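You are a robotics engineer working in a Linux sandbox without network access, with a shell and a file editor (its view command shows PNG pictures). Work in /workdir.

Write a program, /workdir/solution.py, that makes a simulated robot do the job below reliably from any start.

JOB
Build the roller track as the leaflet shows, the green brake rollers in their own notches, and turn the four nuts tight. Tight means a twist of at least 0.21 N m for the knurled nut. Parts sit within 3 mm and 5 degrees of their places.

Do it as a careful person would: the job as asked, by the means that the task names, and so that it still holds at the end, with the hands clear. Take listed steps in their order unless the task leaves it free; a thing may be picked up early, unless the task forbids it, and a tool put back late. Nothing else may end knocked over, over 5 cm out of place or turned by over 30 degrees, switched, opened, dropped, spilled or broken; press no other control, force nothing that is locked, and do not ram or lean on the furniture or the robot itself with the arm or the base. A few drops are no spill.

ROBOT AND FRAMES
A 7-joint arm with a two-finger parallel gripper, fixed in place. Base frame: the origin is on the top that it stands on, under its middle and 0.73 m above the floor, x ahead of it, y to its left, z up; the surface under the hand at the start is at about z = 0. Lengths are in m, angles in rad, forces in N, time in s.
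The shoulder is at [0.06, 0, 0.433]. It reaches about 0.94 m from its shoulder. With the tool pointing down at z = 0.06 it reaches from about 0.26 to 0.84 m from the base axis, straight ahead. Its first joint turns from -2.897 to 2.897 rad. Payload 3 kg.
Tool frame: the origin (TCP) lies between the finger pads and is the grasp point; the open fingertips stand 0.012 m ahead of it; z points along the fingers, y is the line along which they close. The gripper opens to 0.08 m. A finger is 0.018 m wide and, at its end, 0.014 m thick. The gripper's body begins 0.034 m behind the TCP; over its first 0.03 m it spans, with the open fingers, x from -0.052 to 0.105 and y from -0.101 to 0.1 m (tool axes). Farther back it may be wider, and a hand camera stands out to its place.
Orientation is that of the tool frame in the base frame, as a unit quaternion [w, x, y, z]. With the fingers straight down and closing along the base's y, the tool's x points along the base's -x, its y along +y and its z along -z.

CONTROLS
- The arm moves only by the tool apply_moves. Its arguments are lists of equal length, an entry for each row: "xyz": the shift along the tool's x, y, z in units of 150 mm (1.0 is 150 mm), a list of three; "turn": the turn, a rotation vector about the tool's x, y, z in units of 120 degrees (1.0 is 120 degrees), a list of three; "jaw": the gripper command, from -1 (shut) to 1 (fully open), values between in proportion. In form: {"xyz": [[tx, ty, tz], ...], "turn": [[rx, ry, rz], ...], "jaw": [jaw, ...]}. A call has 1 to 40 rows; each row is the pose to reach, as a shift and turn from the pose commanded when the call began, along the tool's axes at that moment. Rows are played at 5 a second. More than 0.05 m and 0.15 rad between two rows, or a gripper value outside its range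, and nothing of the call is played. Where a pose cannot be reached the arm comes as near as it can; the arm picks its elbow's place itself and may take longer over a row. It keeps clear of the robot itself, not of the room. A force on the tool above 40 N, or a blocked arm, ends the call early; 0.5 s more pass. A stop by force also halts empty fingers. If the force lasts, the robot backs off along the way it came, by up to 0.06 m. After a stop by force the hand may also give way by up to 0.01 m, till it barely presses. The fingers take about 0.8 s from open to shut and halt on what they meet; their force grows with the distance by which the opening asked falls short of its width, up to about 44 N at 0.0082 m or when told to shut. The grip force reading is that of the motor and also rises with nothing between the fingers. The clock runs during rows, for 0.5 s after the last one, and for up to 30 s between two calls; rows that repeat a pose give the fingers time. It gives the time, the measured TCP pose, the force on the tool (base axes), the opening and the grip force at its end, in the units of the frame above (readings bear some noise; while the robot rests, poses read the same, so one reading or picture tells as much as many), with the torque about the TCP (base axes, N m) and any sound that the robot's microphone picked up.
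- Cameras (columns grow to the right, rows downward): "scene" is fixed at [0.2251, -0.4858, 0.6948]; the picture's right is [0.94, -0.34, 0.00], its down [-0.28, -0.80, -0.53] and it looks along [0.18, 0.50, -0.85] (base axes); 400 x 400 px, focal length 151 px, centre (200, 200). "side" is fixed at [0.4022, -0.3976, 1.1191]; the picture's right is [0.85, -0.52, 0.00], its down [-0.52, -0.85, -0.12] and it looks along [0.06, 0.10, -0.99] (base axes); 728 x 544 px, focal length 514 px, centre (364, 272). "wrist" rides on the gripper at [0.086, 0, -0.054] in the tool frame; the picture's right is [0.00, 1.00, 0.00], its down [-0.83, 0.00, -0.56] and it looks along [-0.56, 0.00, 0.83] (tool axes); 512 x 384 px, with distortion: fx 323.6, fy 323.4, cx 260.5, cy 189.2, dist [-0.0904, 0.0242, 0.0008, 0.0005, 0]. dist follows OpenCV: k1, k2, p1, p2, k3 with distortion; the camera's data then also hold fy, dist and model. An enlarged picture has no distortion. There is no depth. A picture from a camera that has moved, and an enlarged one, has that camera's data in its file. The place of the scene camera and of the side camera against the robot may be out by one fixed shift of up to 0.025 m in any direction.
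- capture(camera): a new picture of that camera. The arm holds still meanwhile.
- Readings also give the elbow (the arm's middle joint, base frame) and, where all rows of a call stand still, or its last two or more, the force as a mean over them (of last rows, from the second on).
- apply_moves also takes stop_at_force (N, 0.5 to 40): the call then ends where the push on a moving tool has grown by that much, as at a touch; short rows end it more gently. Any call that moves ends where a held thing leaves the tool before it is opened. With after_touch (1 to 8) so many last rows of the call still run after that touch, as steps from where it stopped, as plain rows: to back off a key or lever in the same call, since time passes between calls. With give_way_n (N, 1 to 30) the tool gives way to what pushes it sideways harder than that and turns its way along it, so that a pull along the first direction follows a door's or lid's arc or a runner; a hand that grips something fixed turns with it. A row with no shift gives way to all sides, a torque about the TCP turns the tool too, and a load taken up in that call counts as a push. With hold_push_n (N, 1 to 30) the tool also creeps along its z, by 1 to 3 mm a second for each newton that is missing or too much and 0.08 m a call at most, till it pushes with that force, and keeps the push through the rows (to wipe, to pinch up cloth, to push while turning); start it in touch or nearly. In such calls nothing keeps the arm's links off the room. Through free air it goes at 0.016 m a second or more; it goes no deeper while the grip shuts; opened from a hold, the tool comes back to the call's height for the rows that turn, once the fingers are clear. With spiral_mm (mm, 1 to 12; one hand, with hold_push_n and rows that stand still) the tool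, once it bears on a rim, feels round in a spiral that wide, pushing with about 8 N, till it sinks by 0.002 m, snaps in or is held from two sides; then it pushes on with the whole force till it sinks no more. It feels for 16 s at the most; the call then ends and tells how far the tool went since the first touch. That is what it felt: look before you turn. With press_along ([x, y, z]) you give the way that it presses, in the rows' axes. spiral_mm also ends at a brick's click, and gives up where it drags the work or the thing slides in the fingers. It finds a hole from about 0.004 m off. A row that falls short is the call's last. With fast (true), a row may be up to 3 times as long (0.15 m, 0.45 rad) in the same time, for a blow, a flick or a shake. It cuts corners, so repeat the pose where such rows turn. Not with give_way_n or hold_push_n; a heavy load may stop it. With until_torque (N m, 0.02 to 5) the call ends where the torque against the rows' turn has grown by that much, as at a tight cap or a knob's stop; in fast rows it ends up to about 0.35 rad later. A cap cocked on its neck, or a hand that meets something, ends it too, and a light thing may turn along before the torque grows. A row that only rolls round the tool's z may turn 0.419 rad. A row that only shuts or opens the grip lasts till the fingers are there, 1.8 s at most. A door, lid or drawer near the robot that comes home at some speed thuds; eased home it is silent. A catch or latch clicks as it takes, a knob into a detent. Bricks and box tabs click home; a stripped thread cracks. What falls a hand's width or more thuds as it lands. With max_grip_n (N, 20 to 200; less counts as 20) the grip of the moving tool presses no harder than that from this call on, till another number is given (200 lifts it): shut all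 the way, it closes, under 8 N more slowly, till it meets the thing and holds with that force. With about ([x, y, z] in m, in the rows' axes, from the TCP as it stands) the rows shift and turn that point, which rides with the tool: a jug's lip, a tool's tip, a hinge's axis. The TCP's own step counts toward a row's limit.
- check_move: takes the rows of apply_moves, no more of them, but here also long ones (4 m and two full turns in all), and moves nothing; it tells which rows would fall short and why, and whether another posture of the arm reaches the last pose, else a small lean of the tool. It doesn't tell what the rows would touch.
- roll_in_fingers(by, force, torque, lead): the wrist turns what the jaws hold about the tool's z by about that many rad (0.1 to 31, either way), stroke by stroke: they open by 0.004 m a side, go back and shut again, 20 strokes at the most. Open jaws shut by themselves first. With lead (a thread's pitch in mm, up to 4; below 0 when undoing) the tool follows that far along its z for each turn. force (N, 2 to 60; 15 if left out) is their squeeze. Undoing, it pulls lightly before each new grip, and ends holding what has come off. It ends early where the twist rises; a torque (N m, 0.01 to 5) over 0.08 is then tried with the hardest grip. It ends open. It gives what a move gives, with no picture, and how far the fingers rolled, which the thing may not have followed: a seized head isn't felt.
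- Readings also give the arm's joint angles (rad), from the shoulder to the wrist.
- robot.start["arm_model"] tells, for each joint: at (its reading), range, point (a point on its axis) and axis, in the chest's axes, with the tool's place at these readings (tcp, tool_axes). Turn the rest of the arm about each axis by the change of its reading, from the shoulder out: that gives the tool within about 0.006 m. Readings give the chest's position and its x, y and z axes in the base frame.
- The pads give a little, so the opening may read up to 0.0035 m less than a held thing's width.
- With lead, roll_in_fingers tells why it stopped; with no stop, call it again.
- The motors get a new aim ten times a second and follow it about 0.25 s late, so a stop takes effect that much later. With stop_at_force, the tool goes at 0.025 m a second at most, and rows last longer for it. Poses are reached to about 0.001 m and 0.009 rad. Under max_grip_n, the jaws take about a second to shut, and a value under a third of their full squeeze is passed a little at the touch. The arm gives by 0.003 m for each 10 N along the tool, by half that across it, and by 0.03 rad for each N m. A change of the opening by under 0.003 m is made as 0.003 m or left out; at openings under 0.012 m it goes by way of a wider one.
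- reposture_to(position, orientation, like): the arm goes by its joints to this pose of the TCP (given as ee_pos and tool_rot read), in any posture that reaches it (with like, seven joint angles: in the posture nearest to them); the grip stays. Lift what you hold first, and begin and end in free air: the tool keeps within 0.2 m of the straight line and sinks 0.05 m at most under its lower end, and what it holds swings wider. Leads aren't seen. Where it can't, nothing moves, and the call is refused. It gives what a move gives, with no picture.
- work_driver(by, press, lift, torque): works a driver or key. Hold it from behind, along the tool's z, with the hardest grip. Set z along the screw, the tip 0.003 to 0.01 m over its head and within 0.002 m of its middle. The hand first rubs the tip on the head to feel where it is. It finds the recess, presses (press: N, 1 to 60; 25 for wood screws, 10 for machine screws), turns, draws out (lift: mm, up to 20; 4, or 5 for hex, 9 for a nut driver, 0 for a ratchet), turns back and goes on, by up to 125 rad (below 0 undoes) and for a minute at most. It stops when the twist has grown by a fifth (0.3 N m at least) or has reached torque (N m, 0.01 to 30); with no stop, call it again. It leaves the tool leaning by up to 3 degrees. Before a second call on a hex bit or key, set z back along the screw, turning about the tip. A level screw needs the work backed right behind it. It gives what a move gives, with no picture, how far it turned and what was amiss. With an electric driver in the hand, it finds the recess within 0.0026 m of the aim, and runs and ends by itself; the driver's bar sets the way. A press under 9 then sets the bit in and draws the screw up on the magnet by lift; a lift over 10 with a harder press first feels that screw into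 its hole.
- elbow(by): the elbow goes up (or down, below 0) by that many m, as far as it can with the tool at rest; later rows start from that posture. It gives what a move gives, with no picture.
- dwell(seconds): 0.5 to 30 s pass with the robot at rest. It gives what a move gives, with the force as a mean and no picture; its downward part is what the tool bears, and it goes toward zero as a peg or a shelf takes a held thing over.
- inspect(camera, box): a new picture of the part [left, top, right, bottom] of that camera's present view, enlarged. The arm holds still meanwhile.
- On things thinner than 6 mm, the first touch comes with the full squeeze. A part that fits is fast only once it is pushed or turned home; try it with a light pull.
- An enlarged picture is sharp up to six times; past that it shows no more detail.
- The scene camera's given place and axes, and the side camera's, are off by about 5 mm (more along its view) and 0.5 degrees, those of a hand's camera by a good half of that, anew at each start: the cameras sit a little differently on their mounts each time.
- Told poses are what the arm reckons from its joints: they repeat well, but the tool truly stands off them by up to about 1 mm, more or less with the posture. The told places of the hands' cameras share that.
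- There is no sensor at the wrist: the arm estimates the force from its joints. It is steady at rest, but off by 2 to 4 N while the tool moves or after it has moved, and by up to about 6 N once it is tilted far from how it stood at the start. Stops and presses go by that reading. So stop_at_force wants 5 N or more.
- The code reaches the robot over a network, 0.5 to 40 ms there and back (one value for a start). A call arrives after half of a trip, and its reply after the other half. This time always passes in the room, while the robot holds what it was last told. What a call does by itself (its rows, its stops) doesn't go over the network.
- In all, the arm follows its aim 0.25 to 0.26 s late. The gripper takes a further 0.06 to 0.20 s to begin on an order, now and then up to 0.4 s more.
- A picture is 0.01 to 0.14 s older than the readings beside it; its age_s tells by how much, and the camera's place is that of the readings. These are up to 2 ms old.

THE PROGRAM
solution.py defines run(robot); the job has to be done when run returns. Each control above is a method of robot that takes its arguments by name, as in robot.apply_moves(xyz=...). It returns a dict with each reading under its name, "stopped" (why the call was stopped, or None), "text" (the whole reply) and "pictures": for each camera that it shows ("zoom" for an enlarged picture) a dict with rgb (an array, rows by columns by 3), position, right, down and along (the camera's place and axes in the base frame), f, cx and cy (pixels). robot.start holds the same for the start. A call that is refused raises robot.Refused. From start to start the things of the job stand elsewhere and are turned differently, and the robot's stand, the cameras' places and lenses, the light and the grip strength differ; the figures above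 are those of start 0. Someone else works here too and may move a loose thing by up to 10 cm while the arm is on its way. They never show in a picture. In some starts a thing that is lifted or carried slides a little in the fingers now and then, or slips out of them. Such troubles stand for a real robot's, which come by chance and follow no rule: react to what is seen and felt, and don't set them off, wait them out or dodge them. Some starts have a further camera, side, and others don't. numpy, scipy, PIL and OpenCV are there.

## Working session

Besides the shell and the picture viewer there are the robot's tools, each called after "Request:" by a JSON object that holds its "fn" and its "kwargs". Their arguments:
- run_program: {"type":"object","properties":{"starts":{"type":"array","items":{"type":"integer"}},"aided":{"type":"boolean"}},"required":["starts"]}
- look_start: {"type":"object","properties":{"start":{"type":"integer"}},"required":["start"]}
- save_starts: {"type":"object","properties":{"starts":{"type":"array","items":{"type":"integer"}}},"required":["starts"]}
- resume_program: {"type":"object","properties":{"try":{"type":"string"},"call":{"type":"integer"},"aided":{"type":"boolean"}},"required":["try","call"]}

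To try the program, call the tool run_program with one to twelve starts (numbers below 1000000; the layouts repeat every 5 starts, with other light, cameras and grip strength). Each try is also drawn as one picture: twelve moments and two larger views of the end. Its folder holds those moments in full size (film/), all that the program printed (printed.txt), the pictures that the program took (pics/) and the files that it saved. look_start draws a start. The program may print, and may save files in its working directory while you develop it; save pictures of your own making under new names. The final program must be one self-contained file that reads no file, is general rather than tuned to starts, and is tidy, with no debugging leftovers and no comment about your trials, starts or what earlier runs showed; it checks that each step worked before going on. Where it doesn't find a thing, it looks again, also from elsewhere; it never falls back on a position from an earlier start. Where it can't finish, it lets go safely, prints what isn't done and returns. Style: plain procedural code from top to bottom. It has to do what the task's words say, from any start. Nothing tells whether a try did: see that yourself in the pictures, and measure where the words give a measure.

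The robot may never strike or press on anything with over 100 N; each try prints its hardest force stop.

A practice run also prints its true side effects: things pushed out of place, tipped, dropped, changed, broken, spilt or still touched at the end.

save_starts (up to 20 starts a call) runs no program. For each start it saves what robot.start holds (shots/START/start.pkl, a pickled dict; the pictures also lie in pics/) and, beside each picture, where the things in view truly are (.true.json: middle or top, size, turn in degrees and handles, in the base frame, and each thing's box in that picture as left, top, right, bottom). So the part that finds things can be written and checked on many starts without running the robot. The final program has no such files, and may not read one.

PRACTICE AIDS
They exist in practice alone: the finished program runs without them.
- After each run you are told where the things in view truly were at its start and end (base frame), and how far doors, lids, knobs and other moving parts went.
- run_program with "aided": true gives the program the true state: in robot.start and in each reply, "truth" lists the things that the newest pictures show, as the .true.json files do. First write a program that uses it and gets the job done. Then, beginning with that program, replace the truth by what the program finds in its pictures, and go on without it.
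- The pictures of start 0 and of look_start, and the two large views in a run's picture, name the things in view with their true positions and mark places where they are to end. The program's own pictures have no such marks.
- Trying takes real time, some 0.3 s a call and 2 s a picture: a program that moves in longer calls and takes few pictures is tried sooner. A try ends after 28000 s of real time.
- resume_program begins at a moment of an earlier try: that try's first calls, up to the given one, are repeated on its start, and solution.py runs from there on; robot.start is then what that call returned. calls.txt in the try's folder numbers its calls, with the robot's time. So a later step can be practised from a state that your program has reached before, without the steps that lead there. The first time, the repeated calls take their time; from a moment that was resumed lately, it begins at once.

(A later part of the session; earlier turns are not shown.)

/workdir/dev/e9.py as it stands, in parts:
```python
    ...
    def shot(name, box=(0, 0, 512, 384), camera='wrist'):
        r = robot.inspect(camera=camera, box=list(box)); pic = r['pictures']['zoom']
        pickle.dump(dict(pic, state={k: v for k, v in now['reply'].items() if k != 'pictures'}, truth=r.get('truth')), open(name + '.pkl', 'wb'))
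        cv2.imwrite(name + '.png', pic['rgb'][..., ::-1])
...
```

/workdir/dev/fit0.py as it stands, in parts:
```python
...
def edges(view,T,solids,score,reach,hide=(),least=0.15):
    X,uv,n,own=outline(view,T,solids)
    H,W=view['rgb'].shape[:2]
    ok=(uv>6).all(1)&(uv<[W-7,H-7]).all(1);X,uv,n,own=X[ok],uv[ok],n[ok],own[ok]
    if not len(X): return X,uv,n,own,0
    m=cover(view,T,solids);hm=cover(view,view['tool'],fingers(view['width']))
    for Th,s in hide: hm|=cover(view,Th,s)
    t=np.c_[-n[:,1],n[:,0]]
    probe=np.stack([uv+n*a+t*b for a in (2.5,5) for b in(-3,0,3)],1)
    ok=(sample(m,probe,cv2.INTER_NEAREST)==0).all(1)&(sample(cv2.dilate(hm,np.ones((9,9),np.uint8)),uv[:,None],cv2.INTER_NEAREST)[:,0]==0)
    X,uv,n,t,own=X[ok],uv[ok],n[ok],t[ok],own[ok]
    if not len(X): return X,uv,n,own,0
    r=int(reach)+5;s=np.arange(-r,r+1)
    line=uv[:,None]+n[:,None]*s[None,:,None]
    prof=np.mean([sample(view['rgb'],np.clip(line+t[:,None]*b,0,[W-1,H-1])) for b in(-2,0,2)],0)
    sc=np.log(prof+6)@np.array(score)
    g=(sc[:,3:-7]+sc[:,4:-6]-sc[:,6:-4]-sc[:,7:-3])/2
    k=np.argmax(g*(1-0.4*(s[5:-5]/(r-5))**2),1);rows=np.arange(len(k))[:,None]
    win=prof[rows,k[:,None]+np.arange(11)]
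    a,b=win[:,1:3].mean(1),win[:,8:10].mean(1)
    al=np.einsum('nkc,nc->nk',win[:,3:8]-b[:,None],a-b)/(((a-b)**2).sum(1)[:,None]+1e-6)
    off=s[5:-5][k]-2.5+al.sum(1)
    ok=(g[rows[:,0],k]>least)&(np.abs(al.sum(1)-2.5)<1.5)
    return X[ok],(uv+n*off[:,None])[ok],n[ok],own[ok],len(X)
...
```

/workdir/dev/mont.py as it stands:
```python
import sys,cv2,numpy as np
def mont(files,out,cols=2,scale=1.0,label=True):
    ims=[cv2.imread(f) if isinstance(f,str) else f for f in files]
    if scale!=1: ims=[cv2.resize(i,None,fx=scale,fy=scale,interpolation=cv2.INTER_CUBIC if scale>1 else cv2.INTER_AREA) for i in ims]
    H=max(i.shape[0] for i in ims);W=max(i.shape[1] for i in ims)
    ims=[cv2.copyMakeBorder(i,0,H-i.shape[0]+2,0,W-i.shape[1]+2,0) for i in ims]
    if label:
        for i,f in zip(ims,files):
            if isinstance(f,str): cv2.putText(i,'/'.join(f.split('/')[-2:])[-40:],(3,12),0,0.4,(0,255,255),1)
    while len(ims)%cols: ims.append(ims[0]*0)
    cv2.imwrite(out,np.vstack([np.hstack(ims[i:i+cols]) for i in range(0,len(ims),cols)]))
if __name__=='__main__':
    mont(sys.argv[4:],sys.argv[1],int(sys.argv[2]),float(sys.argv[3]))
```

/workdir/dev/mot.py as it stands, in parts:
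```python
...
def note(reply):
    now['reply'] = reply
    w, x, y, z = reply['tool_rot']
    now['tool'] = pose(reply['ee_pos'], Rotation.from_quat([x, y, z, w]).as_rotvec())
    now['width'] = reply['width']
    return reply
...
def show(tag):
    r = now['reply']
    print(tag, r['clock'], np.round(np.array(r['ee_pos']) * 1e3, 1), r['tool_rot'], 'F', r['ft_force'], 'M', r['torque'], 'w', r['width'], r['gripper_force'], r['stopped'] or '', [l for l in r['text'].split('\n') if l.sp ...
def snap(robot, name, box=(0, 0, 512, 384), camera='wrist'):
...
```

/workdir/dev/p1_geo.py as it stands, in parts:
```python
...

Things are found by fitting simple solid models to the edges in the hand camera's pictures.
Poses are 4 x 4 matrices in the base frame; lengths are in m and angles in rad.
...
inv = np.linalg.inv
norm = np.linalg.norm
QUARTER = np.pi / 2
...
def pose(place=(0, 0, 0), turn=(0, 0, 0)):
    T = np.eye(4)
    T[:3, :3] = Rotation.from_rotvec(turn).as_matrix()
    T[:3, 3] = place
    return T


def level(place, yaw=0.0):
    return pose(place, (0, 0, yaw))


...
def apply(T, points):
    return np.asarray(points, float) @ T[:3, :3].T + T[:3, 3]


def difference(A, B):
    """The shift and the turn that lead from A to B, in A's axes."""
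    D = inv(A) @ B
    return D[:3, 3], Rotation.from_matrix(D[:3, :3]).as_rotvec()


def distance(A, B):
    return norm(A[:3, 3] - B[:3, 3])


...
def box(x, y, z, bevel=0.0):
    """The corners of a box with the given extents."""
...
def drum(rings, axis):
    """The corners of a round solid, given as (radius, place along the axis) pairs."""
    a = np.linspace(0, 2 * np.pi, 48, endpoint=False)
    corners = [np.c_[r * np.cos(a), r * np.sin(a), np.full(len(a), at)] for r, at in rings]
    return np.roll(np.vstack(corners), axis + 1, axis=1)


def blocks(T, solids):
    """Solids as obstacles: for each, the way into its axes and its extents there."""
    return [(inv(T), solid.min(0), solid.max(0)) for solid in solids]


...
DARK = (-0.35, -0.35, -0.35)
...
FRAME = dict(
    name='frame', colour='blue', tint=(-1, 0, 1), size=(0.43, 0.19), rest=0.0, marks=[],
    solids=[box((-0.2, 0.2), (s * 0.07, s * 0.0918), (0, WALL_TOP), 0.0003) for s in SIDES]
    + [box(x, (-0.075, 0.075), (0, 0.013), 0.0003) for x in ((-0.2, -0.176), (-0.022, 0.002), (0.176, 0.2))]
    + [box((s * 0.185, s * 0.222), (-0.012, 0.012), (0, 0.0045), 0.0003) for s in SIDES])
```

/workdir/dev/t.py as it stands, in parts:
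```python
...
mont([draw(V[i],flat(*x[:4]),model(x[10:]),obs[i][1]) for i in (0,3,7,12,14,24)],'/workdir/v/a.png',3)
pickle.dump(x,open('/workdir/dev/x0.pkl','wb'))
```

```bash
cd /workdir; cat >> dev/p1_geo.py <<'E'

STEEL = dict(
    name='steel roller', colour='grey', tint=None, size=(0.162, 0.026), rest=0.013, rise=0.004, spin=0,
    solids=[drum([(r, s * x) for s in SIDES for r, x in ((0.013, 0.0635), (0.0115, 0.0665))], 0),
            drum([(r, s * x) for s in SIDES for r, x in ((0.004, 0.08), (0.003, 0.081))], 0)],
    marks=[(drum([(0.011, s * 0.0665)], 0), (s, 0, 0)) for s in SIDES],
    play=(0.02, 0.02, 0.02, 0, 0.1, 0.2))

GREEN = dict(STEEL, name='green roller', colour='green', tint=(-1, 1, 0))

STOP = dict(
    name='end stop', colour='red', tint=(1, -1, 0), size=(0.163, 0.0075), rest=0.038, rise=0.026, spin=None,
    solids=[box((-0.0676, 0.0676), (-0.00375, 0.00375), (-0.033, 0.033), 0.0004),
            box((-0.0815, 0.0815), (-0.00375, 0.00375), (-0.033, -0.0036), 0.0004)],
    marks=[], play=(0.02, 0.02, 0.01, 0.1, 0.05, 0.2))

RAIL = dict(
    name='rail', colour='yellow', tint=(1, 0, -1), size=(0.4, 0.02), rest=0.009, rise=0.0085, spin=None,
    solids=[box((-0.2, 0.2), (-0.01, 0.01), (-0.009, 0.009), 0.0005)],
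    marks=[(drum([(0.0036, 0.009)], 2) + (s * 0.186, 0, 0), (0, 0, 1)) for s in SIDES],
    play=(0.02, 0.02, 0.005, 0.005, 0.03, 0.2))

NUT = dict(
    name='nut', colour='yellow', tint=(1, 0, -1), size=(0.028, 0.028), rest=0.0085, rise=0.007, spin=2,
    solids=[drum([(0.011, -0.0085), (0.0136, -0.0055), (0.0136, 0.0075), (0.013, 0.0085)], 2)],
    marks=[(drum([(0.0033, 0.0085)], 2), (0, 0, 1))],
    play=(0.02, 0.02, 0.005, 0.02, 0.02, 0))

# The hand, in the tool's axes.
LENS = np.array([0.086, 0, -0.054])
SIGHT = np.array([-0.562, 0, 0.827])
LENS_IN_CAMERA_AXES = np.array([0, -0.0408, -0.093])
DOWN = np.diag([-1.0, 1.0, -1.0, 1.0])


def finger_solids(opening):
    half = opening / 2
    return ([box((-0.009, 0.009), (s * half, s * (half + 0.0145)), (-0.01, 0.012)) for s in SIDES]
            + [box((-0.011, 0.011), (s * (half + 0.002), s * (half + y)), (-0.034, z))
               for s in SIDES for y, z in ((0.02, -0.008), (0.028, -0.016))])


# What the robot knows at present: its last readings, the cameras' corrections, the things seen.
now = dict(jaw=1.0, mount=np.eye(4), white={}, table=0.0)

E
cat > dev/p2_see.py <<'E'

# ---------------------------------------------------------------- seeing

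def as_view(shot, camera):
    u, _, vt = np.linalg.svd(np.c_[shot['right'], shot['down'], shot['along']])
    told = np.eye(4)
    told[:3, :3] = u @ vt
    told[:3, 3] = shot['position']
    if camera == 'wrist':
        told[:3, 3] = now['tool'][:3, 3] + told[:3, :3] @ LENS_IN_CAMERA_AXES
    rgb = cv2.GaussianBlur(shot['rgb'].astype(np.float32), (0, 0), 0.6)
    tone = np.log(cv2.GaussianBlur(rgb, (0, 0), 0.6) + 3)
    white = now['white'].setdefault(camera, np.median(tone.reshape(-1, 3), 0))
    fingers = [(way, low - 0.002, high + 0.002) for way, low, high in blocks(now['tool'], finger_solids(now['width']))]
    return dict(rgb=rgb, tone=tone - white, told=told, camera=told @ now['mount'] if camera == 'wrist' else told,
                f=shot['f'], centre=np.array([shot['cx'], shot['cy']]) - 0.5, fingers=fingers)


def look(robot, camera='wrist', window=None):
    """An undistorted picture of the camera's whole view, or of a window of it."""
    height, width = now['shapes'][camera]
    reply = robot.inspect(camera=camera, box=window or [0, 0, width, height])
    return as_view(reply['pictures']['zoom'], camera)


def look_closer(robot, view, uv):
    """An enlarged picture round these pixels of a whole view of the hand camera."""
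    height, width = now['shapes']['wrist']
    size = np.array([width, height])
    half = size / 2 * np.clip(1.5 * (np.ptp(uv, axis=0) / size).max(), 1 / 6, 1)
    middle = view['centre'] + 1.04 * ((uv.min(0) + uv.max(0)) / 2 - view['centre'])
    middle = np.clip(middle, half, size - half)
    return look(robot, window=[int(v) for v in (*(middle - half), *(middle + half))])


def pixels(view, in_camera):
    return view['f'] * in_camera[..., :2] / in_camera[..., 2:] + view['centre']


def project(view, points):
    return pixels(view, apply(inv(view['camera']), points))


def on_plane(view, uv, height):
    """Where the lines of sight through these pixels meet a level plane."""
    rays = np.c_[(uv - view['centre']) / view['f'], np.ones(len(uv))] @ view['camera'][:3, :3].T
    eye = view['camera'][:3, 3]
    return eye + rays * ((height - eye[2]) / np.minimum(rays[:, 2], -1e-3))[:, None]


def sample(image, uv, mode=cv2.INTER_LINEAR):
    uv = uv.astype(np.float32)
    return cv2.remap(image, uv[..., 0], uv[..., 1], mode, borderMode=cv2.BORDER_REPLICATE)


def coloured(tone, colour):
    red, blue = tone[..., 0] - tone[..., 1], tone[..., 2] - tone[..., 1]
    if colour == 'blue':
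        return (blue - red > 0.4) & (blue > 0.15)
    if colour == 'yellow':
        return (blue < -0.62) & (red > 0) & (red < 0.6)
    if colour == 'red':
        return (red > 0.7) & (blue > -0.4)
    if colour == 'green':
        return (red < -0.4) & (blue < -0.1)
    return (np.abs(red) < 0.17) & (np.abs(blue) < 0.2)


def silhouette(view, to_camera, solid):
    """The corners of a convex solid's outline, in its own axes and in the picture."""
    depth = apply(to_camera, solid)[:, 2] - 0.015
    front = depth > 0
    if not front.any():
        return None
    if not front.all():
        a, b = solid[front][:, None], solid[~front][None]
        share = depth[front][:, None] / (depth[front][:, None] - depth[~front][None])
        solid = np.vstack([solid[front], (a + (b - a) * share[..., None]).reshape(-1, 3)])
    uv = pixels(view, apply(to_camera, solid))
    order = cv2.convexHull(uv.astype(np.float32), returnPoints=False)[:, 0]
    return solid[order], uv[order]


def cover(view, T, solids):
    """The pixels that these solids fill."""
    mask = np.zeros(view['rgb'].shape[:2], np.uint8)
    for solid in solids:
        hull = silhouette(view, inv(view['camera']) @ T, solid)
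        if hull is not None:
            cv2.fillConvexPoly(mask, np.round(hull[1] * 8).astype(np.int32), 1, shift=3)
    return mask


def outline(view, T, solid):
    """Points evenly spread on a solid's outline: in its axes, in the picture, and the way outward."""
    to_camera = inv(view['camera']) @ T
    hull = silhouette(view, to_camera, solid)
    if hull is None:
        return np.zeros((0, 3)), np.zeros((0, 2)), np.zeros((0, 2))
    corners, uv = (np.vstack([h, h[:1]]) for h in hull)
    depth = apply(to_camera, corners)[:, 2]
    run = np.r_[0, np.cumsum(norm(np.diff(uv, axis=0), axis=1))]
    spacing = np.clip(run[-1] / 30, 2, 5)
    at = np.arange(spacing / 2, run[-1], spacing)
    k = np.searchsorted(run, at) - 1
    t = (at - run[k]) / (run[k + 1] - run[k])
    t = t * depth[k] / (t * depth[k] + (1 - t) * depth[k + 1])
    points = corners[k] + (corners[k + 1] - corners[k]) * t[:, None]
    along = uv[k + 1] - uv[k]
    along /= norm(along, axis=1, keepdims=True)
    return points, pixels(view, apply(to_camera, points)), along[:, ::-1] * (1, -1)


def hidden(view, points, obstacles):
    """Tells which points lie behind an obstacle."""
    eye = view['camera'][:3, 3]
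    behind = np.zeros(len(points), bool)
    for way, low, high in obstacles:
        start = apply(way, eye)
        ray = apply(way, points) - start + 1e-12
        a, b = (low - start) / ray, (high - start) / ray
        enter, leave = np.minimum(a, b).max(1), np.maximum(a, b).min(1)
        behind |= (enter < leave) & (leave > 0) & (enter < 1 - 0.002 / norm(ray, axis=1))
    return behind


def nearest_edges(view, uv, outward, tint, reach):
    """Searches across an outline for a step in colour; gives its offset and whether there is one."""
    steps = np.arange(-reach - 5, reach + 6)
    line = uv[:, None] + outward[:, None] * steps[None, :, None]
    along = outward[:, None, ::-1] * (1, -1)
    profile = np.mean([sample(view['rgb'], line + along * by) for by in (-1.5, 0, 1.5)], 0)
    tone = np.log(profile + 6)
    step = (tone[:, 3:-7] + tone[:, 4:-6] - tone[:, 6:-4] - tone[:, 7:-3]) / 2
    if tint is None:
        slope = (tone[:, :-10] - tone[:, 3:-7] + tone[:, 7:-3] - tone[:, 10:]) / 2
        shade = np.maximum(np.abs(step.mean(2)) - np.abs(slope.mean(2)), 0)
        strength = np.minimum(0.7 * shade, 0.3) + 1.6 * norm(step - step.mean(2, keepdims=True), axis=2)
    else:
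        strength = step @ np.array(tint, float)
    best = np.argmax(strength * (1 - 0.4 * (steps[5:-5] / reach) ** 2), 1)
    rows = np.arange(len(best))
    window = profile[rows[:, None], best[:, None] + np.arange(11)]
    inner, outer = window[:, 1:3].mean(1), window[:, 8:10].mean(1)
    inside = np.einsum('nkc,nc->n', window[:, 3:8] - outer[:, None], inner - outer)
    inside = inside / (((inner - outer) ** 2).sum(1) + 1e-6) - 2.5
    found = strength[rows, best] > (0.07 if tint is None else 0.15)
    return steps[5:-5][best] + np.where(np.abs(inside) < 1.5, inside, 0), found


def edges(view, part, T, reach, obstacles):
    """Pairs the points of a part's outline that should show with the edges found near them."""
    eye = apply(inv(T), view['camera'][:3, 3])
    height, width = view['rgb'].shape[:2]
    filled = cover(view, T, part['solids'])
    marks = [mark for mark, facing in part['marks'] if (eye - mark[0]) @ facing > 0.2 * norm(eye - mark[0])]
    pairs = [(np.zeros((0, 3)), np.zeros((0, 2)), np.zeros((0, 2)), np.zeros(0, bool))]
    for solid, is_mark in [(s, False) for s in part['solids']] + [(m, True) for m in marks]:
        points, uv, outward = outline(view, T, solid)
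        shown = (uv > 6).all(1) & (uv < (width - 7, height - 7)).all(1)
        shown &= ~hidden(view, apply(T, points), view['fingers'] + obstacles)
        if shown.any() and not is_mark:
            along = outward[:, ::-1] * (1, -1)
            beside = np.stack([uv + outward * a + along * b for a in (2.5, 5) for b in (-2, 0, 2)], 1)
            shown &= ~sample(filled, beside, cv2.INTER_NEAREST).any(1)
        if shown.any():
            points, uv, outward = points[shown], uv[shown], outward[shown]
            offset, found = nearest_edges(view, uv, outward, DARK if is_mark else part['tint'], reach)
            pairs.append((points, uv + outward * offset[:, None], outward, found))
    return [np.concatenate(column) for column in zip(*pairs)]


def misfit(view, to_camera, pairs):
    points, uv, outward, found = pairs
    return np.where(found, ((pixels(view, apply(to_camera, points)) - uv) * outward).sum(1), 1e3)


def solve(residuals, x, play, scale):
    """Robust least squares; play tells how far from zero each unknown is expected to lie."""
    free = np.flatnonzero(play)
    prior = 1 / np.asarray(play, float)[free] ** 2
    x = x.copy()
    for _ in range(4):
        r = residuals(x)
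        J = np.stack([(residuals(x + 1e-6 * np.eye(len(x))[k]) - r) / 1e-6 for k in free], 1)
        weight = 0.5 / (1 + (r / scale) ** 2) ** 2
        x[free] -= np.linalg.solve(J.T @ (J * weight[:, None]) + np.diag(prior), J.T @ (weight * r) + prior * x[free])
    return x


def fit(view, part, guess, play, reaches=(14, 9, 5, 3), obstacles=()):
    """The pose near the guess at which a part's outline lies on the edges, and the share that does."""
    x = np.zeros(6)
    to_camera = inv(view['camera']) @ guess
    for reach in reaches:
        pairs = edges(view, part, guess @ pose(x[:3], x[3:]), reach, list(obstacles))
        if pairs[3].sum() < 12:
            return guess, 0.0
        x = solve(lambda x: misfit(view, to_camera @ pose(x[:3], x[3:]), pairs), x, play, reach / 2)
    shift = pose(x[:3], x[3:])
    tolerance = max(1.3, 0.0007 * view['f'] / distance(guess, view['camera']))
    return guess @ shift, np.mean(np.abs(misfit(view, to_camera @ shift, pairs)) < tolerance)


def calibrate(views, frame):
    """Finds the hand camera's true mounting together with the frame's pose."""
    play = [0.02, 0.02, 0.003, 0, 0, 0.1] + [0.004] * 3 + [0.006] * 3
    x = np.zeros(12)
    for reach in (16, 10, 6, 4, 3):
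        pairs = [edges(view, FRAME, frame @ pose(x[:3], x[3:6]), reach, []) for view in views]

        def residuals(x):
            T, mount = frame @ pose(x[:3], x[3:6]), pose(x[6:9], x[9:])
            return np.concatenate([misfit(v, inv(v['told'] @ mount) @ T, p) for v, p in zip(views, pairs)])

        x = solve(residuals, x, play, reach / 2)
        now['mount'] = pose(x[6:9], x[9:])
        for view in views:
            view['camera'] = view['told'] @ now['mount']
    return frame @ pose(x[:3], x[3:6]), np.mean(np.abs(residuals(x)) < 1.3)


def blobs(mask, least):
    """The outlines of a mask's patches, as pixels."""
    contours, _ = cv2.findContours(mask.astype(np.uint8), cv2.RETR_EXTERNAL, cv2.CHAIN_APPROX_NONE)
    return [c[:, 0].astype(float) for c in contours if cv2.contourArea(c) >= least]


def guesses_by_colour(view, part, known):
    """Rough poses from the patches that have a part's colour and about its length."""
    mask = cv2.morphologyEx((coloured(view['tone'], part['colour']) & ~known).astype(np.uint8),
                            cv2.MORPH_CLOSE, np.ones((3, 3), np.uint8))
    height = now['table'] + part['rest']
    length, width = part['size']
    guesses = []
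    for uv in blobs(mask, 25):
        flat = on_plane(view, uv, height + (0.02 if part is FRAME else 0))[:, :2]
        middle, sides, angle = cv2.minAreaRect(flat.astype(np.float32))
        if 0.6 * length < max(sides) < 1.2 * length + 0.02 and 0.5 * width < min(sides) < width + 0.45 * length + 0.01:
            yaw = np.radians(angle) + (QUARTER if sides[0] < sides[1] else 0)
            guesses.append(level((*middle, height), yaw))
    return guesses


def guesses_by_edges(view, part, known, centre):
    """Rough poses of rollers: pairs of parallel edges with the right colour between them."""
    cell, n = 0.0015, 321
    height = now['table'] + 0.028
    grid = (np.stack(np.meshgrid(np.arange(n), np.arange(n)), -1) - n // 2) * cell + centre[:2]
    in_camera = apply(inv(view['camera']), np.dstack([grid, np.full((n, n), height)]))
    in_camera[..., 2] = np.maximum(in_camera[..., 2], 1e-3)
    uv = pixels(view, in_camera)
    shown = (uv > 0).all(2) & (uv < view['rgb'].shape[1::-1]).all(2)
    tone = sample(view['tone'], uv)
    own = coloured(tone, part['colour']) & shown & (sample(known.astype(np.uint8), uv, cv2.INTER_NEAREST) == 0)
    tone = tone - 0.6 * tone.mean(2, keepdims=True)
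    gx, gy = (cv2.Sobel(tone, cv2.CV_32F, *axis) / 4 * shown[..., None] for axis in ((1, 0), (0, 1)))
    xx, xy, yy = (gx * gx).sum(2), (gx * gy).sum(2), (gy * gy).sum(2)
    best, best_yaw = np.zeros((n, n), np.float32), np.zeros((n, n))
    for degrees in range(0, 180, 3):
        c, s = np.cos(np.radians(degrees)), np.sin(np.radians(degrees))
        along = np.sqrt(np.abs(c * c * xx + 2 * c * s * xy + s * s * yy))
        across = np.sqrt(np.abs(s * s * xx - 2 * c * s * xy + c * c * yy))
        maps = np.dstack([np.clip(across - 2 * along, 0, 0.1) * 10, np.clip(along, 0, 0.15) / 0.15, own])
        turn = cv2.getRotationMatrix2D((n // 2, n // 2), degrees, 1)
        side, end, body = cv2.split(cv2.warpAffine(maps.astype(np.float32), turn, (n, n)))
        side = cv2.dilate(cv2.blur(side, (75, 1)), np.ones((3, 1), np.uint8))
        tips = cv2.dilate(cv2.blur(end, (1, 13)), np.ones((1, 9), np.uint8))
        score = np.minimum(np.roll(side, 9, 0), np.roll(side, -9, 0)) * cv2.blur(body, (81, 11)) ** 2
        score *= (0.3 + (np.roll(tips, 44, 1) + np.roll(tips, -44, 1)) / 2) * (1 - cv2.blur(end, (75, 9)))
        score = cv2.warpAffine(score, turn, (n, n), flags=cv2.WARP_INVERSE_MAP | cv2.INTER_LINEAR)
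        best_yaw[score > best] = np.radians(degrees)
        best = np.maximum(best, score)
    guesses = []
    while best.max() > 0.12 and len(guesses) < 8:
        at = np.unravel_index(best.argmax(), best.shape)
        guesses.append(level((*grid[at], height), best_yaw[at]))
        near = np.abs((grid - grid[at]) @ guesses[-1][:2, :2])
        best[(near[..., 0] < 0.09) & (near[..., 1] < 0.014)] = 0
    return guesses
E
cat > dev/off.py <<'E'
import sys,pickle,time,glob
sys.path.insert(0,'/workdir/dev')
from mont import mont
for f in ('p1_geo','p2_see','p3_move','p4_job'):
    try: exec(open(f'/workdir/dev/{f}.py').read())
    except FileNotFoundError: pass
np.set_printoptions(precision=4,suppress=True,linewidth=170)
def load(f,camera='wrist'):
    p=pickle.load(open(f,'rb'));st=p['state'];w,x,y,z=st['tool_rot']
    now['tool']=pose(st['ee_pos'],Rotation.from_quat([x,y,z,w]).as_rotvec());now['width']=st['width']
    for k in ('mount','white','table'):
        if k in p: now[k]=p[k]
    v=as_view(p,p.get('which',camera));v['truth']=p.get('truth');v['tool']=now['tool'];v['raw']=p
    return v
def canvas(v): return np.ascontiguousarray(np.clip(v['rgb'][...,::-1],0,255).astype(np.uint8))
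def draw(im,v,part,T,col=(0,255,0),dots=False):
    for s in part['solids']+[m for m,_ in part['marks']]:
        h=silhouette(v,inv(v['camera'])@T,s)
        if h is not None: cv2.polylines(im,[np.round(h[1]*8).astype(np.int32)],True,col,1,cv2.LINE_AA,3)
    if dots:
        P=edges(v,part,T,3,[])
        for u in P[1][P[3]]: cv2.circle(im,tuple(np.round(u*8).astype(int)),6,(0,0,255),-1,cv2.LINE_AA,3)
    return im
def desc(T): return np.r_[T[:3,3]*1e3,np.degrees(Rotation.from_matrix(T[:3,:3]).as_euler('ZYX'))].round(1)
E
cat > dev/o1.py <<'E'
from off import *
cal={}
for s in range(1,6):
    d=f'/workdir/runs/013_start{s}/';now.update(mount=np.eye(4),white={},table=0)
    sc=load(d+'scene.pkl','scene');no=np.zeros(sc['rgb'].shape[:2],bool)
    print(s,'scene',[desc(T)[:4] for T in guesses_by_colour(sc,FRAME,no)])
    v=load(d+'S1.pkl');no=np.zeros(v['rgb'].shape[:2],bool)
    R=[fit(v,FRAME,T@level((0,0,0),a),(.03,.03,.003,0,0,.1)) for T in guesses_by_colour(v,FRAME,no) for a in(0,np.pi)]
    print('  ',[(desc(T)[:4],round(q,2)) for T,q in R])
    F=max(R,key=lambda r:r[1])[0]
    V=[v]+[load(d+n+'.pkl') for n in 'C1 C4 C2 C3'.split()]
    t=time.time();F,q=calibrate(V,F);print('  ',desc(F),round(q,2),np.r_[difference(np.eye(4),now['mount'])]*1e3,round(time.time()-t,1))
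    print('   local',[(np.r_[difference(F,fit(v,FRAME,F,(.001,.001,.0005,0,0,.002),(4,3))[0])][[0,1,2,5]]*1e3).round(1) for v in V])
    cal[s]=(F,now['mount'],dict(now['white']))
pickle.dump(cal,open('cal.pkl','wb'))
E
cd dev; python3 o1.py
```

```text
1 scene [array([ 496. , -184.5,    0. ,    0.3])]
   [(array([ 469.4, -201.9,    4.5,  180. ]), np.float64(0.84)), (array([ 469.4, -202. ,    4.6,   -0. ]), np.float64(0.95))]
   [ 475.2 -204.8   -1.3   -0.     0.     0. ] 0.93 [-3.7875  0.36    5.386   8.7738 -3.8916 -0.8254] 0.4
   local [array([-0. ,  0.1, -0.2,  0.4]), array([-0.1, -0.1,  0.1,  0.3]), array([-0.1, -0. , -0.1, -0.9]), array([ 0.2,  0. , -0.2,  0.1]), array([ 0.1, -0. ,  0.1,  0.5])]
2 scene [array([ 478.6, -191.7,    0. ,  179.6])]
   [(array([ 470.1, -205.7,   -1.8,  179.8]), np.float64(0.83)), (array([ 470.3, -205.7,   -1.9,   -0.2]), np.float64(0.94))]
   [ 473.8 -205.5   -1.6   -0.2    0.     0. ] 0.95 [-2.5581 -1.5351  0.5147 -3.8166 -2.707  -0.1805] 0.4
   local [array([ 0.4, -0.1, -0.2, -0.1]), array([-0.1,  0.1, -0. , -1.1]), array([ 0. , -0.1, -0. , -0.1]), array([ 0.4,  0.1, -0.2,  0.9]), array([-0. ,  0. ,  0.1,  0.5])]
3 scene [array([ 487.1, -204.1,    0. ,  179.4])]
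   [(array([ 476.2, -206.3,    1.4,   -0.1]), np.float64(0.96)), (array([ 476.3, -206.3,    1.4,  179.9]), np.float64(0.84))]
   [ 474.4 -204.6   -1.9    0.     0.     0. ] 0.95 [ 0.8135  0.5668  3.7388 -1.4201  1.982  -0.0276] 0.4
   local [array([-0.1, -0. , -0.1, -0.7]), array([-0.2,  0. , -0. , -0.2]), array([ 0. , -0.1,  0.2,  0.7]), array([ 0. ,  0. , -0.2, -0.1]), array([ 0.3, -0.1,  0.2,  0. ])]
4 scene [array([ 473.9, -211.8,    0. ,  179.6])]
   [(array([ 475.5, -205. ,   -0.3,  179.8]), np.float64(0.86)), (array([ 475.5, -205. ,   -0.3,   -0.2]), np.float64(0.97))]
   [ 474.7 -205.2   -1.3   -0.1    0.     0. ] 0.95 [-0.3703 -2.2111  1.67   -4.2155  1.9256 -2.2782] 0.4
   local [array([ 0.1, -0. , -0.2, -0.2]), array([-0.1, -0.1,  0.2,  0.4]), array([-0.1, -0.1,  0.2,  0.2]), array([-0. ,  0.1, -0.1, -0.2]), array([ 0.1,  0.1, -0.2,  0.2])]
5 scene [array([ 467. , -203.3,    0. ,    0.1])]
   [(array([ 471.6, -203.6,   -4.2,  179.5]), np.float64(0.84)), (array([ 471.6, -203.5,   -4.3,   -0.5]), np.float64(0.95))]
   [ 473.5 -205.1   -1.6   -0.1    0.     0. ] 0.94 [-2.8233 -0.138  -3.3899  2.2743  1.0894 -5.2656] 0.3
   local [array([ 0.1,  0.1,  0.1, -0.4]), array([-0.2,  0.1, -0.2, -0.7]), array([-0.2,  0.1,  0.2,  1.4]), array([ 0.1, -0.1, -0.1, -0.7]), array([0.1, 0. , 0.1, 0.6])]
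```

```bash
cd /workdir/dev; cat > o2.py <<'E'
from off import *
cal=pickle.load(open('cal.pkl','rb'));out=[]
for s in range(1,6):
    F,now['mount'],now['white']=cal[s]
    v=load(f'/workdir/runs/013_start{s}/R3.pkl')
    im=cv2.resize(canvas(v),None,fx=4,fy=4,interpolation=cv2.INTER_CUBIC)
    for sg in SIDES:
        P=apply(v['tool'],[(.009,sg*.04,-.008),(.009,sg*.04,.012),(.009,sg*.054,.012),(.009,sg*.054,0)])
        cv2.polylines(im,[np.round((project(v,P)*4+1.5)*8).astype(np.int32)],False,(0,255,0),1,cv2.LINE_AA,3)
    out.append(np.hstack([im[270*4:370*4,80*4:170*4],im[270*4:370*4,355*4:445*4]]))
mont(out,'/workdir/v/a.png',2)
E
python3 o2.py
```

```text
(no output)
```

View /workdir/v/a.png

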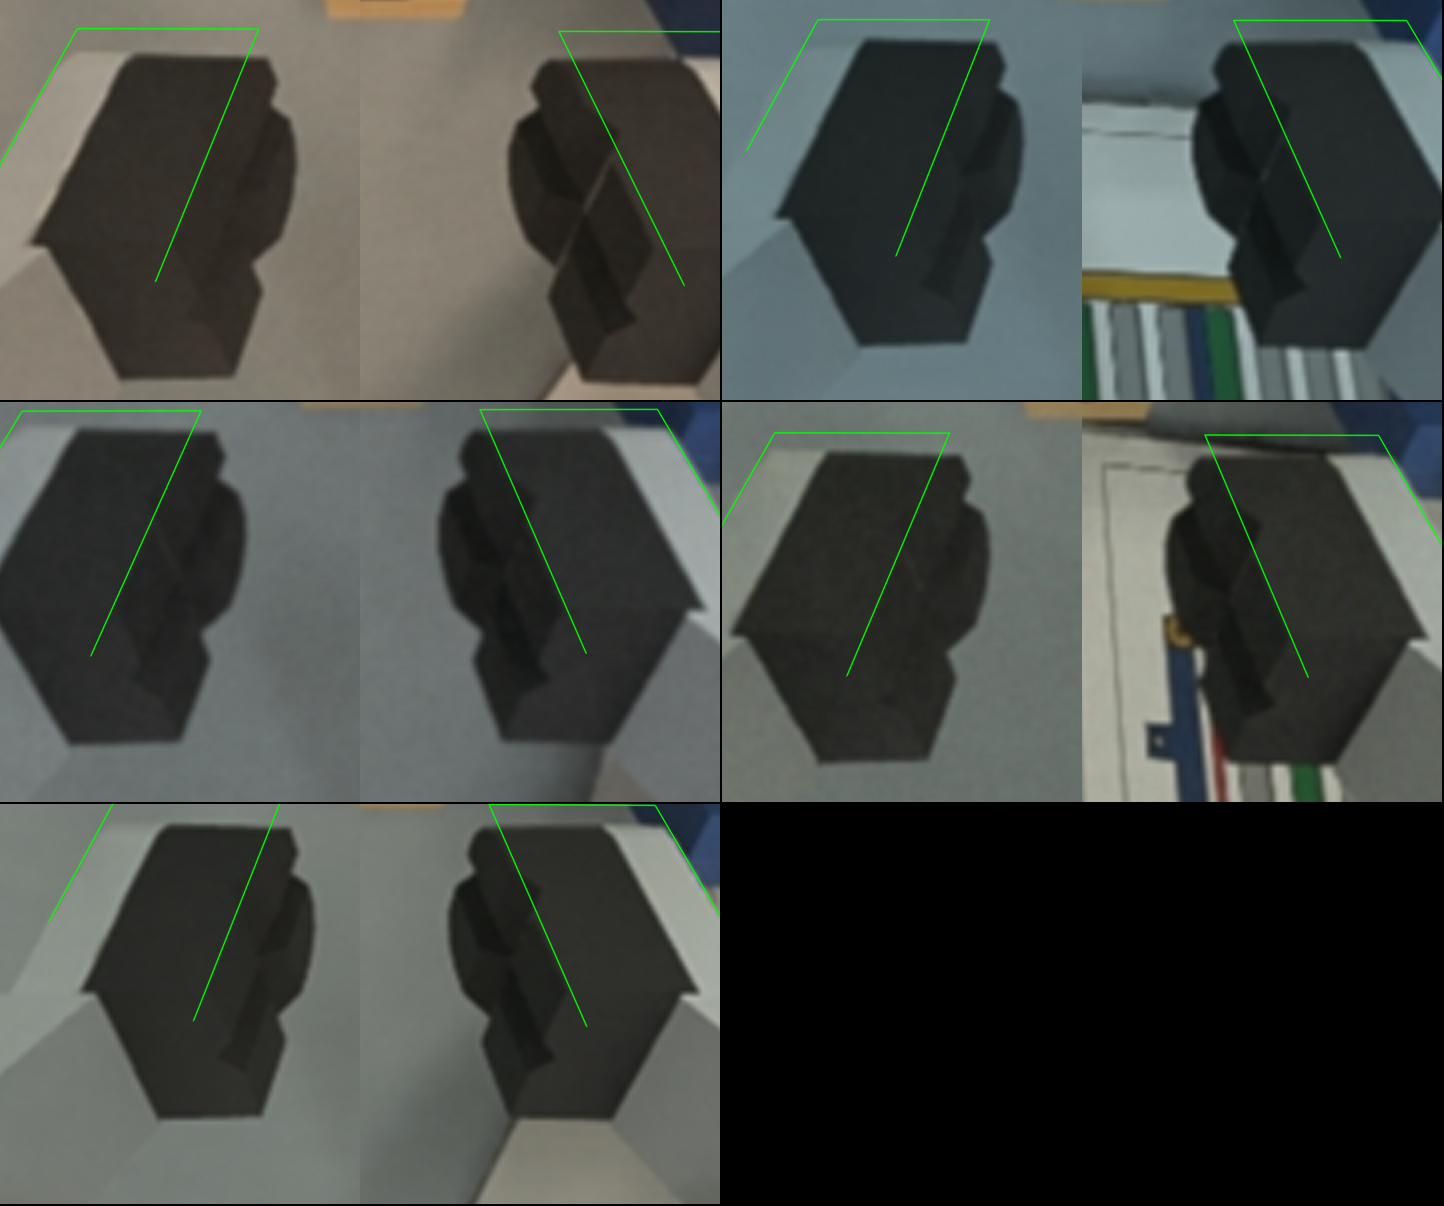

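```bash
cd /workdir/dev; sed -i 's/play = \[0.02, 0.02, 0.003, 0, 0, 0.1\]/play = [0.02, 0.02, 0, 0, 0, 0.1]/; s/now\[.table.\] + part\[.rest.\]/part['"'"'rest'"'"']/; s/now\[.table.\] + 0.028/0.028/' p2_see.py; sed -i 's/, table=0.0//' p1_geo.py; sed -i 's/(.03,.03,.003,0,0,.1)/(.03,.03,0,0,0,.1)/' o1.py; python3 o1.py | grep -v "scene\|float64"; cat > o3.py <<'E'
from off import *
cal=pickle.load(open('cal.pkl','rb'));out=[]
for s in map(int,sys.argv[1].split(',')):
  F,now['mount'],now['white']=cal[s]
  for n in sys.argv[2].split(','):
    v=load(f'/workdir/runs/013_start{s}/{n}.pkl');im=canvas(v);no=np.zeros(v['rgb'].shape[:2],bool)
    c=on_plane(v,v['centre'][None],.02)[0]
    for part in (STEEL,GREEN,STOP,RAIL,NUT):
        t=time.time()
        G=guesses_by_edges(v,part,no,c) if part['spin']==0 else guesses_by_colour(v,part,no)
        txt=[]
        for T in G:
            T2,q=fit(v,part,T,part['play'],obstacles=blocks(F,FRAME['solids']))
            draw(im,v,part,T2,(0,255,0) if q>.6 else (0,0,255))
            tr=[np.array(x['centre']) for x in v['truth'] if part['name'].split()[0] in x['name']]
            e=min([T2[:3,3]-x for x in tr],key=norm)*1e3 if tr else np.zeros(3)
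            txt.append(f"{q:.2f}({e[0]:.1f},{e[1]:.1f},{e[2]:.1f})" if norm(e)<20 else f'{q:.2f}X')
        if txt: print(s,n,part['name'],*txt)
    out.append(im)
mont(out,'/workdir/v/a.png',3)
E
python3 o3.py 1,3,5 S2,S3,R3
```

```text
   [ 475.3 -204.9    0.    -0.     0.     0. ] 0.93 [-3.9016  1.2285  4.1956  9.8101 -3.8324 -0.7134] 0.4
   local [array([-0. ,  0.5, -0.2,  0.5]), array([-0.1, -0.1,  0.1,  0.2]), array([-0.2, -0.1, -0.1, -1. ]), array([-0.2,  0. , -0.2,  0.1]), array([ 0.1, -0.1,  0.1,  0.5])]
   [ 473.8 -205.7    0.    -0.2    0.     0. ] 0.94 [-2.7573 -0.4538 -0.8908 -2.5359 -2.2782  0.0596] 0.4
   local [array([ 0.3,  0.3, -0.2, -0.1]), array([-0. ,  0.1,  0. , -1.1]), array([ 0. , -0.2, -0.1,  0. ]), array([-0.3,  0.2, -0.1,  1.4]), array([ 0. , -0. ,  0.1,  0.5])]
   [ 474.4 -204.6    0.    -0.     0.     0. ] 0.94 [0.7824 2.0294 2.1799 0.6096 2.1351 0.2667] 0.4
   local [array([-0.1,  0.3, -0.2, -0.7]), array([-0.1,  0. , -0. , -0. ]), array([ 0.3, -0.3,  0.1,  0.7]), array([-0.1,  0. , -0.2, -0.2]), array([ 0.4, -0.1,  0.1, -0. ])]
   [ 474.8 -205.3    0.    -0.1    0.     0. ] 0.95 [-0.5809 -1.3566  0.4195 -3.172   2.2571 -2.1249] 0.4
   local [array([ 0.1,  0.3, -0.2, -0.3]), array([-0.1, -0.1,  0.2,  0.5]), array([-0.1, -0.1,  0.2,  0.3]), array([-0.4,  0.1, -0.1,  0.2]), array([ 0.1,  0. , -0.2,  0.1])]
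   [ 473.6 -205.3    0.    -0.1    0.     0. ] 0.93 [-2.9953  0.984  -4.8382  3.7646  1.3621 -5.0109] 0.4
   local [array([ 0. ,  0.4,  0. , -0.4]), array([-0.2,  0.1, -0.2, -0.6]), array([-0.2, -0. ,  0.2,  1.6]), array([-0. , -0.1, -0. , -0.5]), array([ 0.2, -0. ,  0. ,  0.5])]
1 S2 steel roller 0.81X 0.68X 0.65X 0.27X 0.27X 0.00X 0.45X 0.42X
1 S2 green roller 0.90(3.0,4.7,-12.0) 0.88(1.1,4.2,-14.1) 0.90(1.2,3.4,-14.9) 0.94(2.3,1.7,-8.9)
1 S2 rail 0.90(17.7,1.0,-2.3)
1 S3 steel roller 0.82X 0.78X 0.83(-0.5,-6.2,16.7) 0.62X 0.50X 0.38X 0.41X 0.49X
1 S3 end stop 0.85(-2.7,3.0,0.0)
1 S3 nut 0.81(-1.4,3.5,-3.9) 0.74(-1.7,3.2,-5.7) 0.97(0.6,0.9,-4.8) 0.85(-0.2,1.7,-6.2)
1 R3 steel roller 0.73(-0.6,2.2,-4.1) 0.65(-4.2,3.3,-11.9) 0.00X 0.57X 0.00X 0.00X 0.32(-10.6,-11.3,5.9) 0.00X
1 R3 green roller 0.87(1.2,1.4,-1.6) 0.89(0.5,1.6,-2.1)
3 S2 steel roller 0.80X 0.56X 0.30X 0.00X 0.21X 0.00X 0.75X 0.30X
3 S2 green roller 0.88(2.6,5.1,-11.5) 0.92(0.7,4.3,-12.7)
3 S2 rail 1.00(0.3,-0.1,-1.9)
3 S3 steel roller 0.94X 0.83X 0.75X 0.69X 0.47X 0.66X 0.00X 0.00X
3 S3 end stop 0.88(-2.9,2.9,0.7)
3 S3 rail 0.87(-17.7,-2.3,-1.4)
3 S3 nut 0.92(-2.2,6.2,-4.9) 0.70(-1.1,3.6,-3.8) 0.71(-2.2,2.7,-4.7) 0.85(-2.6,1.4,-6.1)
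3 R3 steel roller 0.90(-0.8,0.9,-2.2) 0.72(-3.0,0.6,-7.2) 0.00X 0.33X 0.00X 0.17X 0.21X 0.23X
3 R3 green roller 0.85(1.1,1.1,-1.8) 0.88(0.3,1.3,-2.4)
5 S2 steel roller 0.64X 0.48X 0.78X 0.37X 0.72X 0.61X 0.23X 0.00X
5 S2 green roller 0.90(0.9,1.6,-9.6) 0.86(-0.1,3.3,-18.7) 0.90(0.8,1.5,-9.8)
5 S2 end stop 0.67X
5 S2 rail 0.89(16.1,-0.3,-2.9)
5 S2 nut 0.45X
5 S3 steel roller 0.80X 0.89X 0.76(-1.9,-3.2,13.8) 0.69X 0.48X 0.60X 0.35X 0.45X
5 S3 end stop 0.86(-0.6,3.3,3.8)
5 S3 rail 0.71X
5 S3 nut 0.70(-0.8,6.0,-5.1) 0.71(-0.5,3.6,-4.9) 0.82(0.3,3.6,-5.3) 1.00(-1.9,3.3,-5.6)
5 R3 steel roller 0.86(-1.9,1.7,-3.8) 0.73(-5.9,1.9,-13.0) 0.25X 0.00X 0.00X 0.00X 0.22X 0.16X
5 R3 green roller 0.84(0.2,2.4,-2.2) 0.87(-0.6,2.6,-2.7)
```

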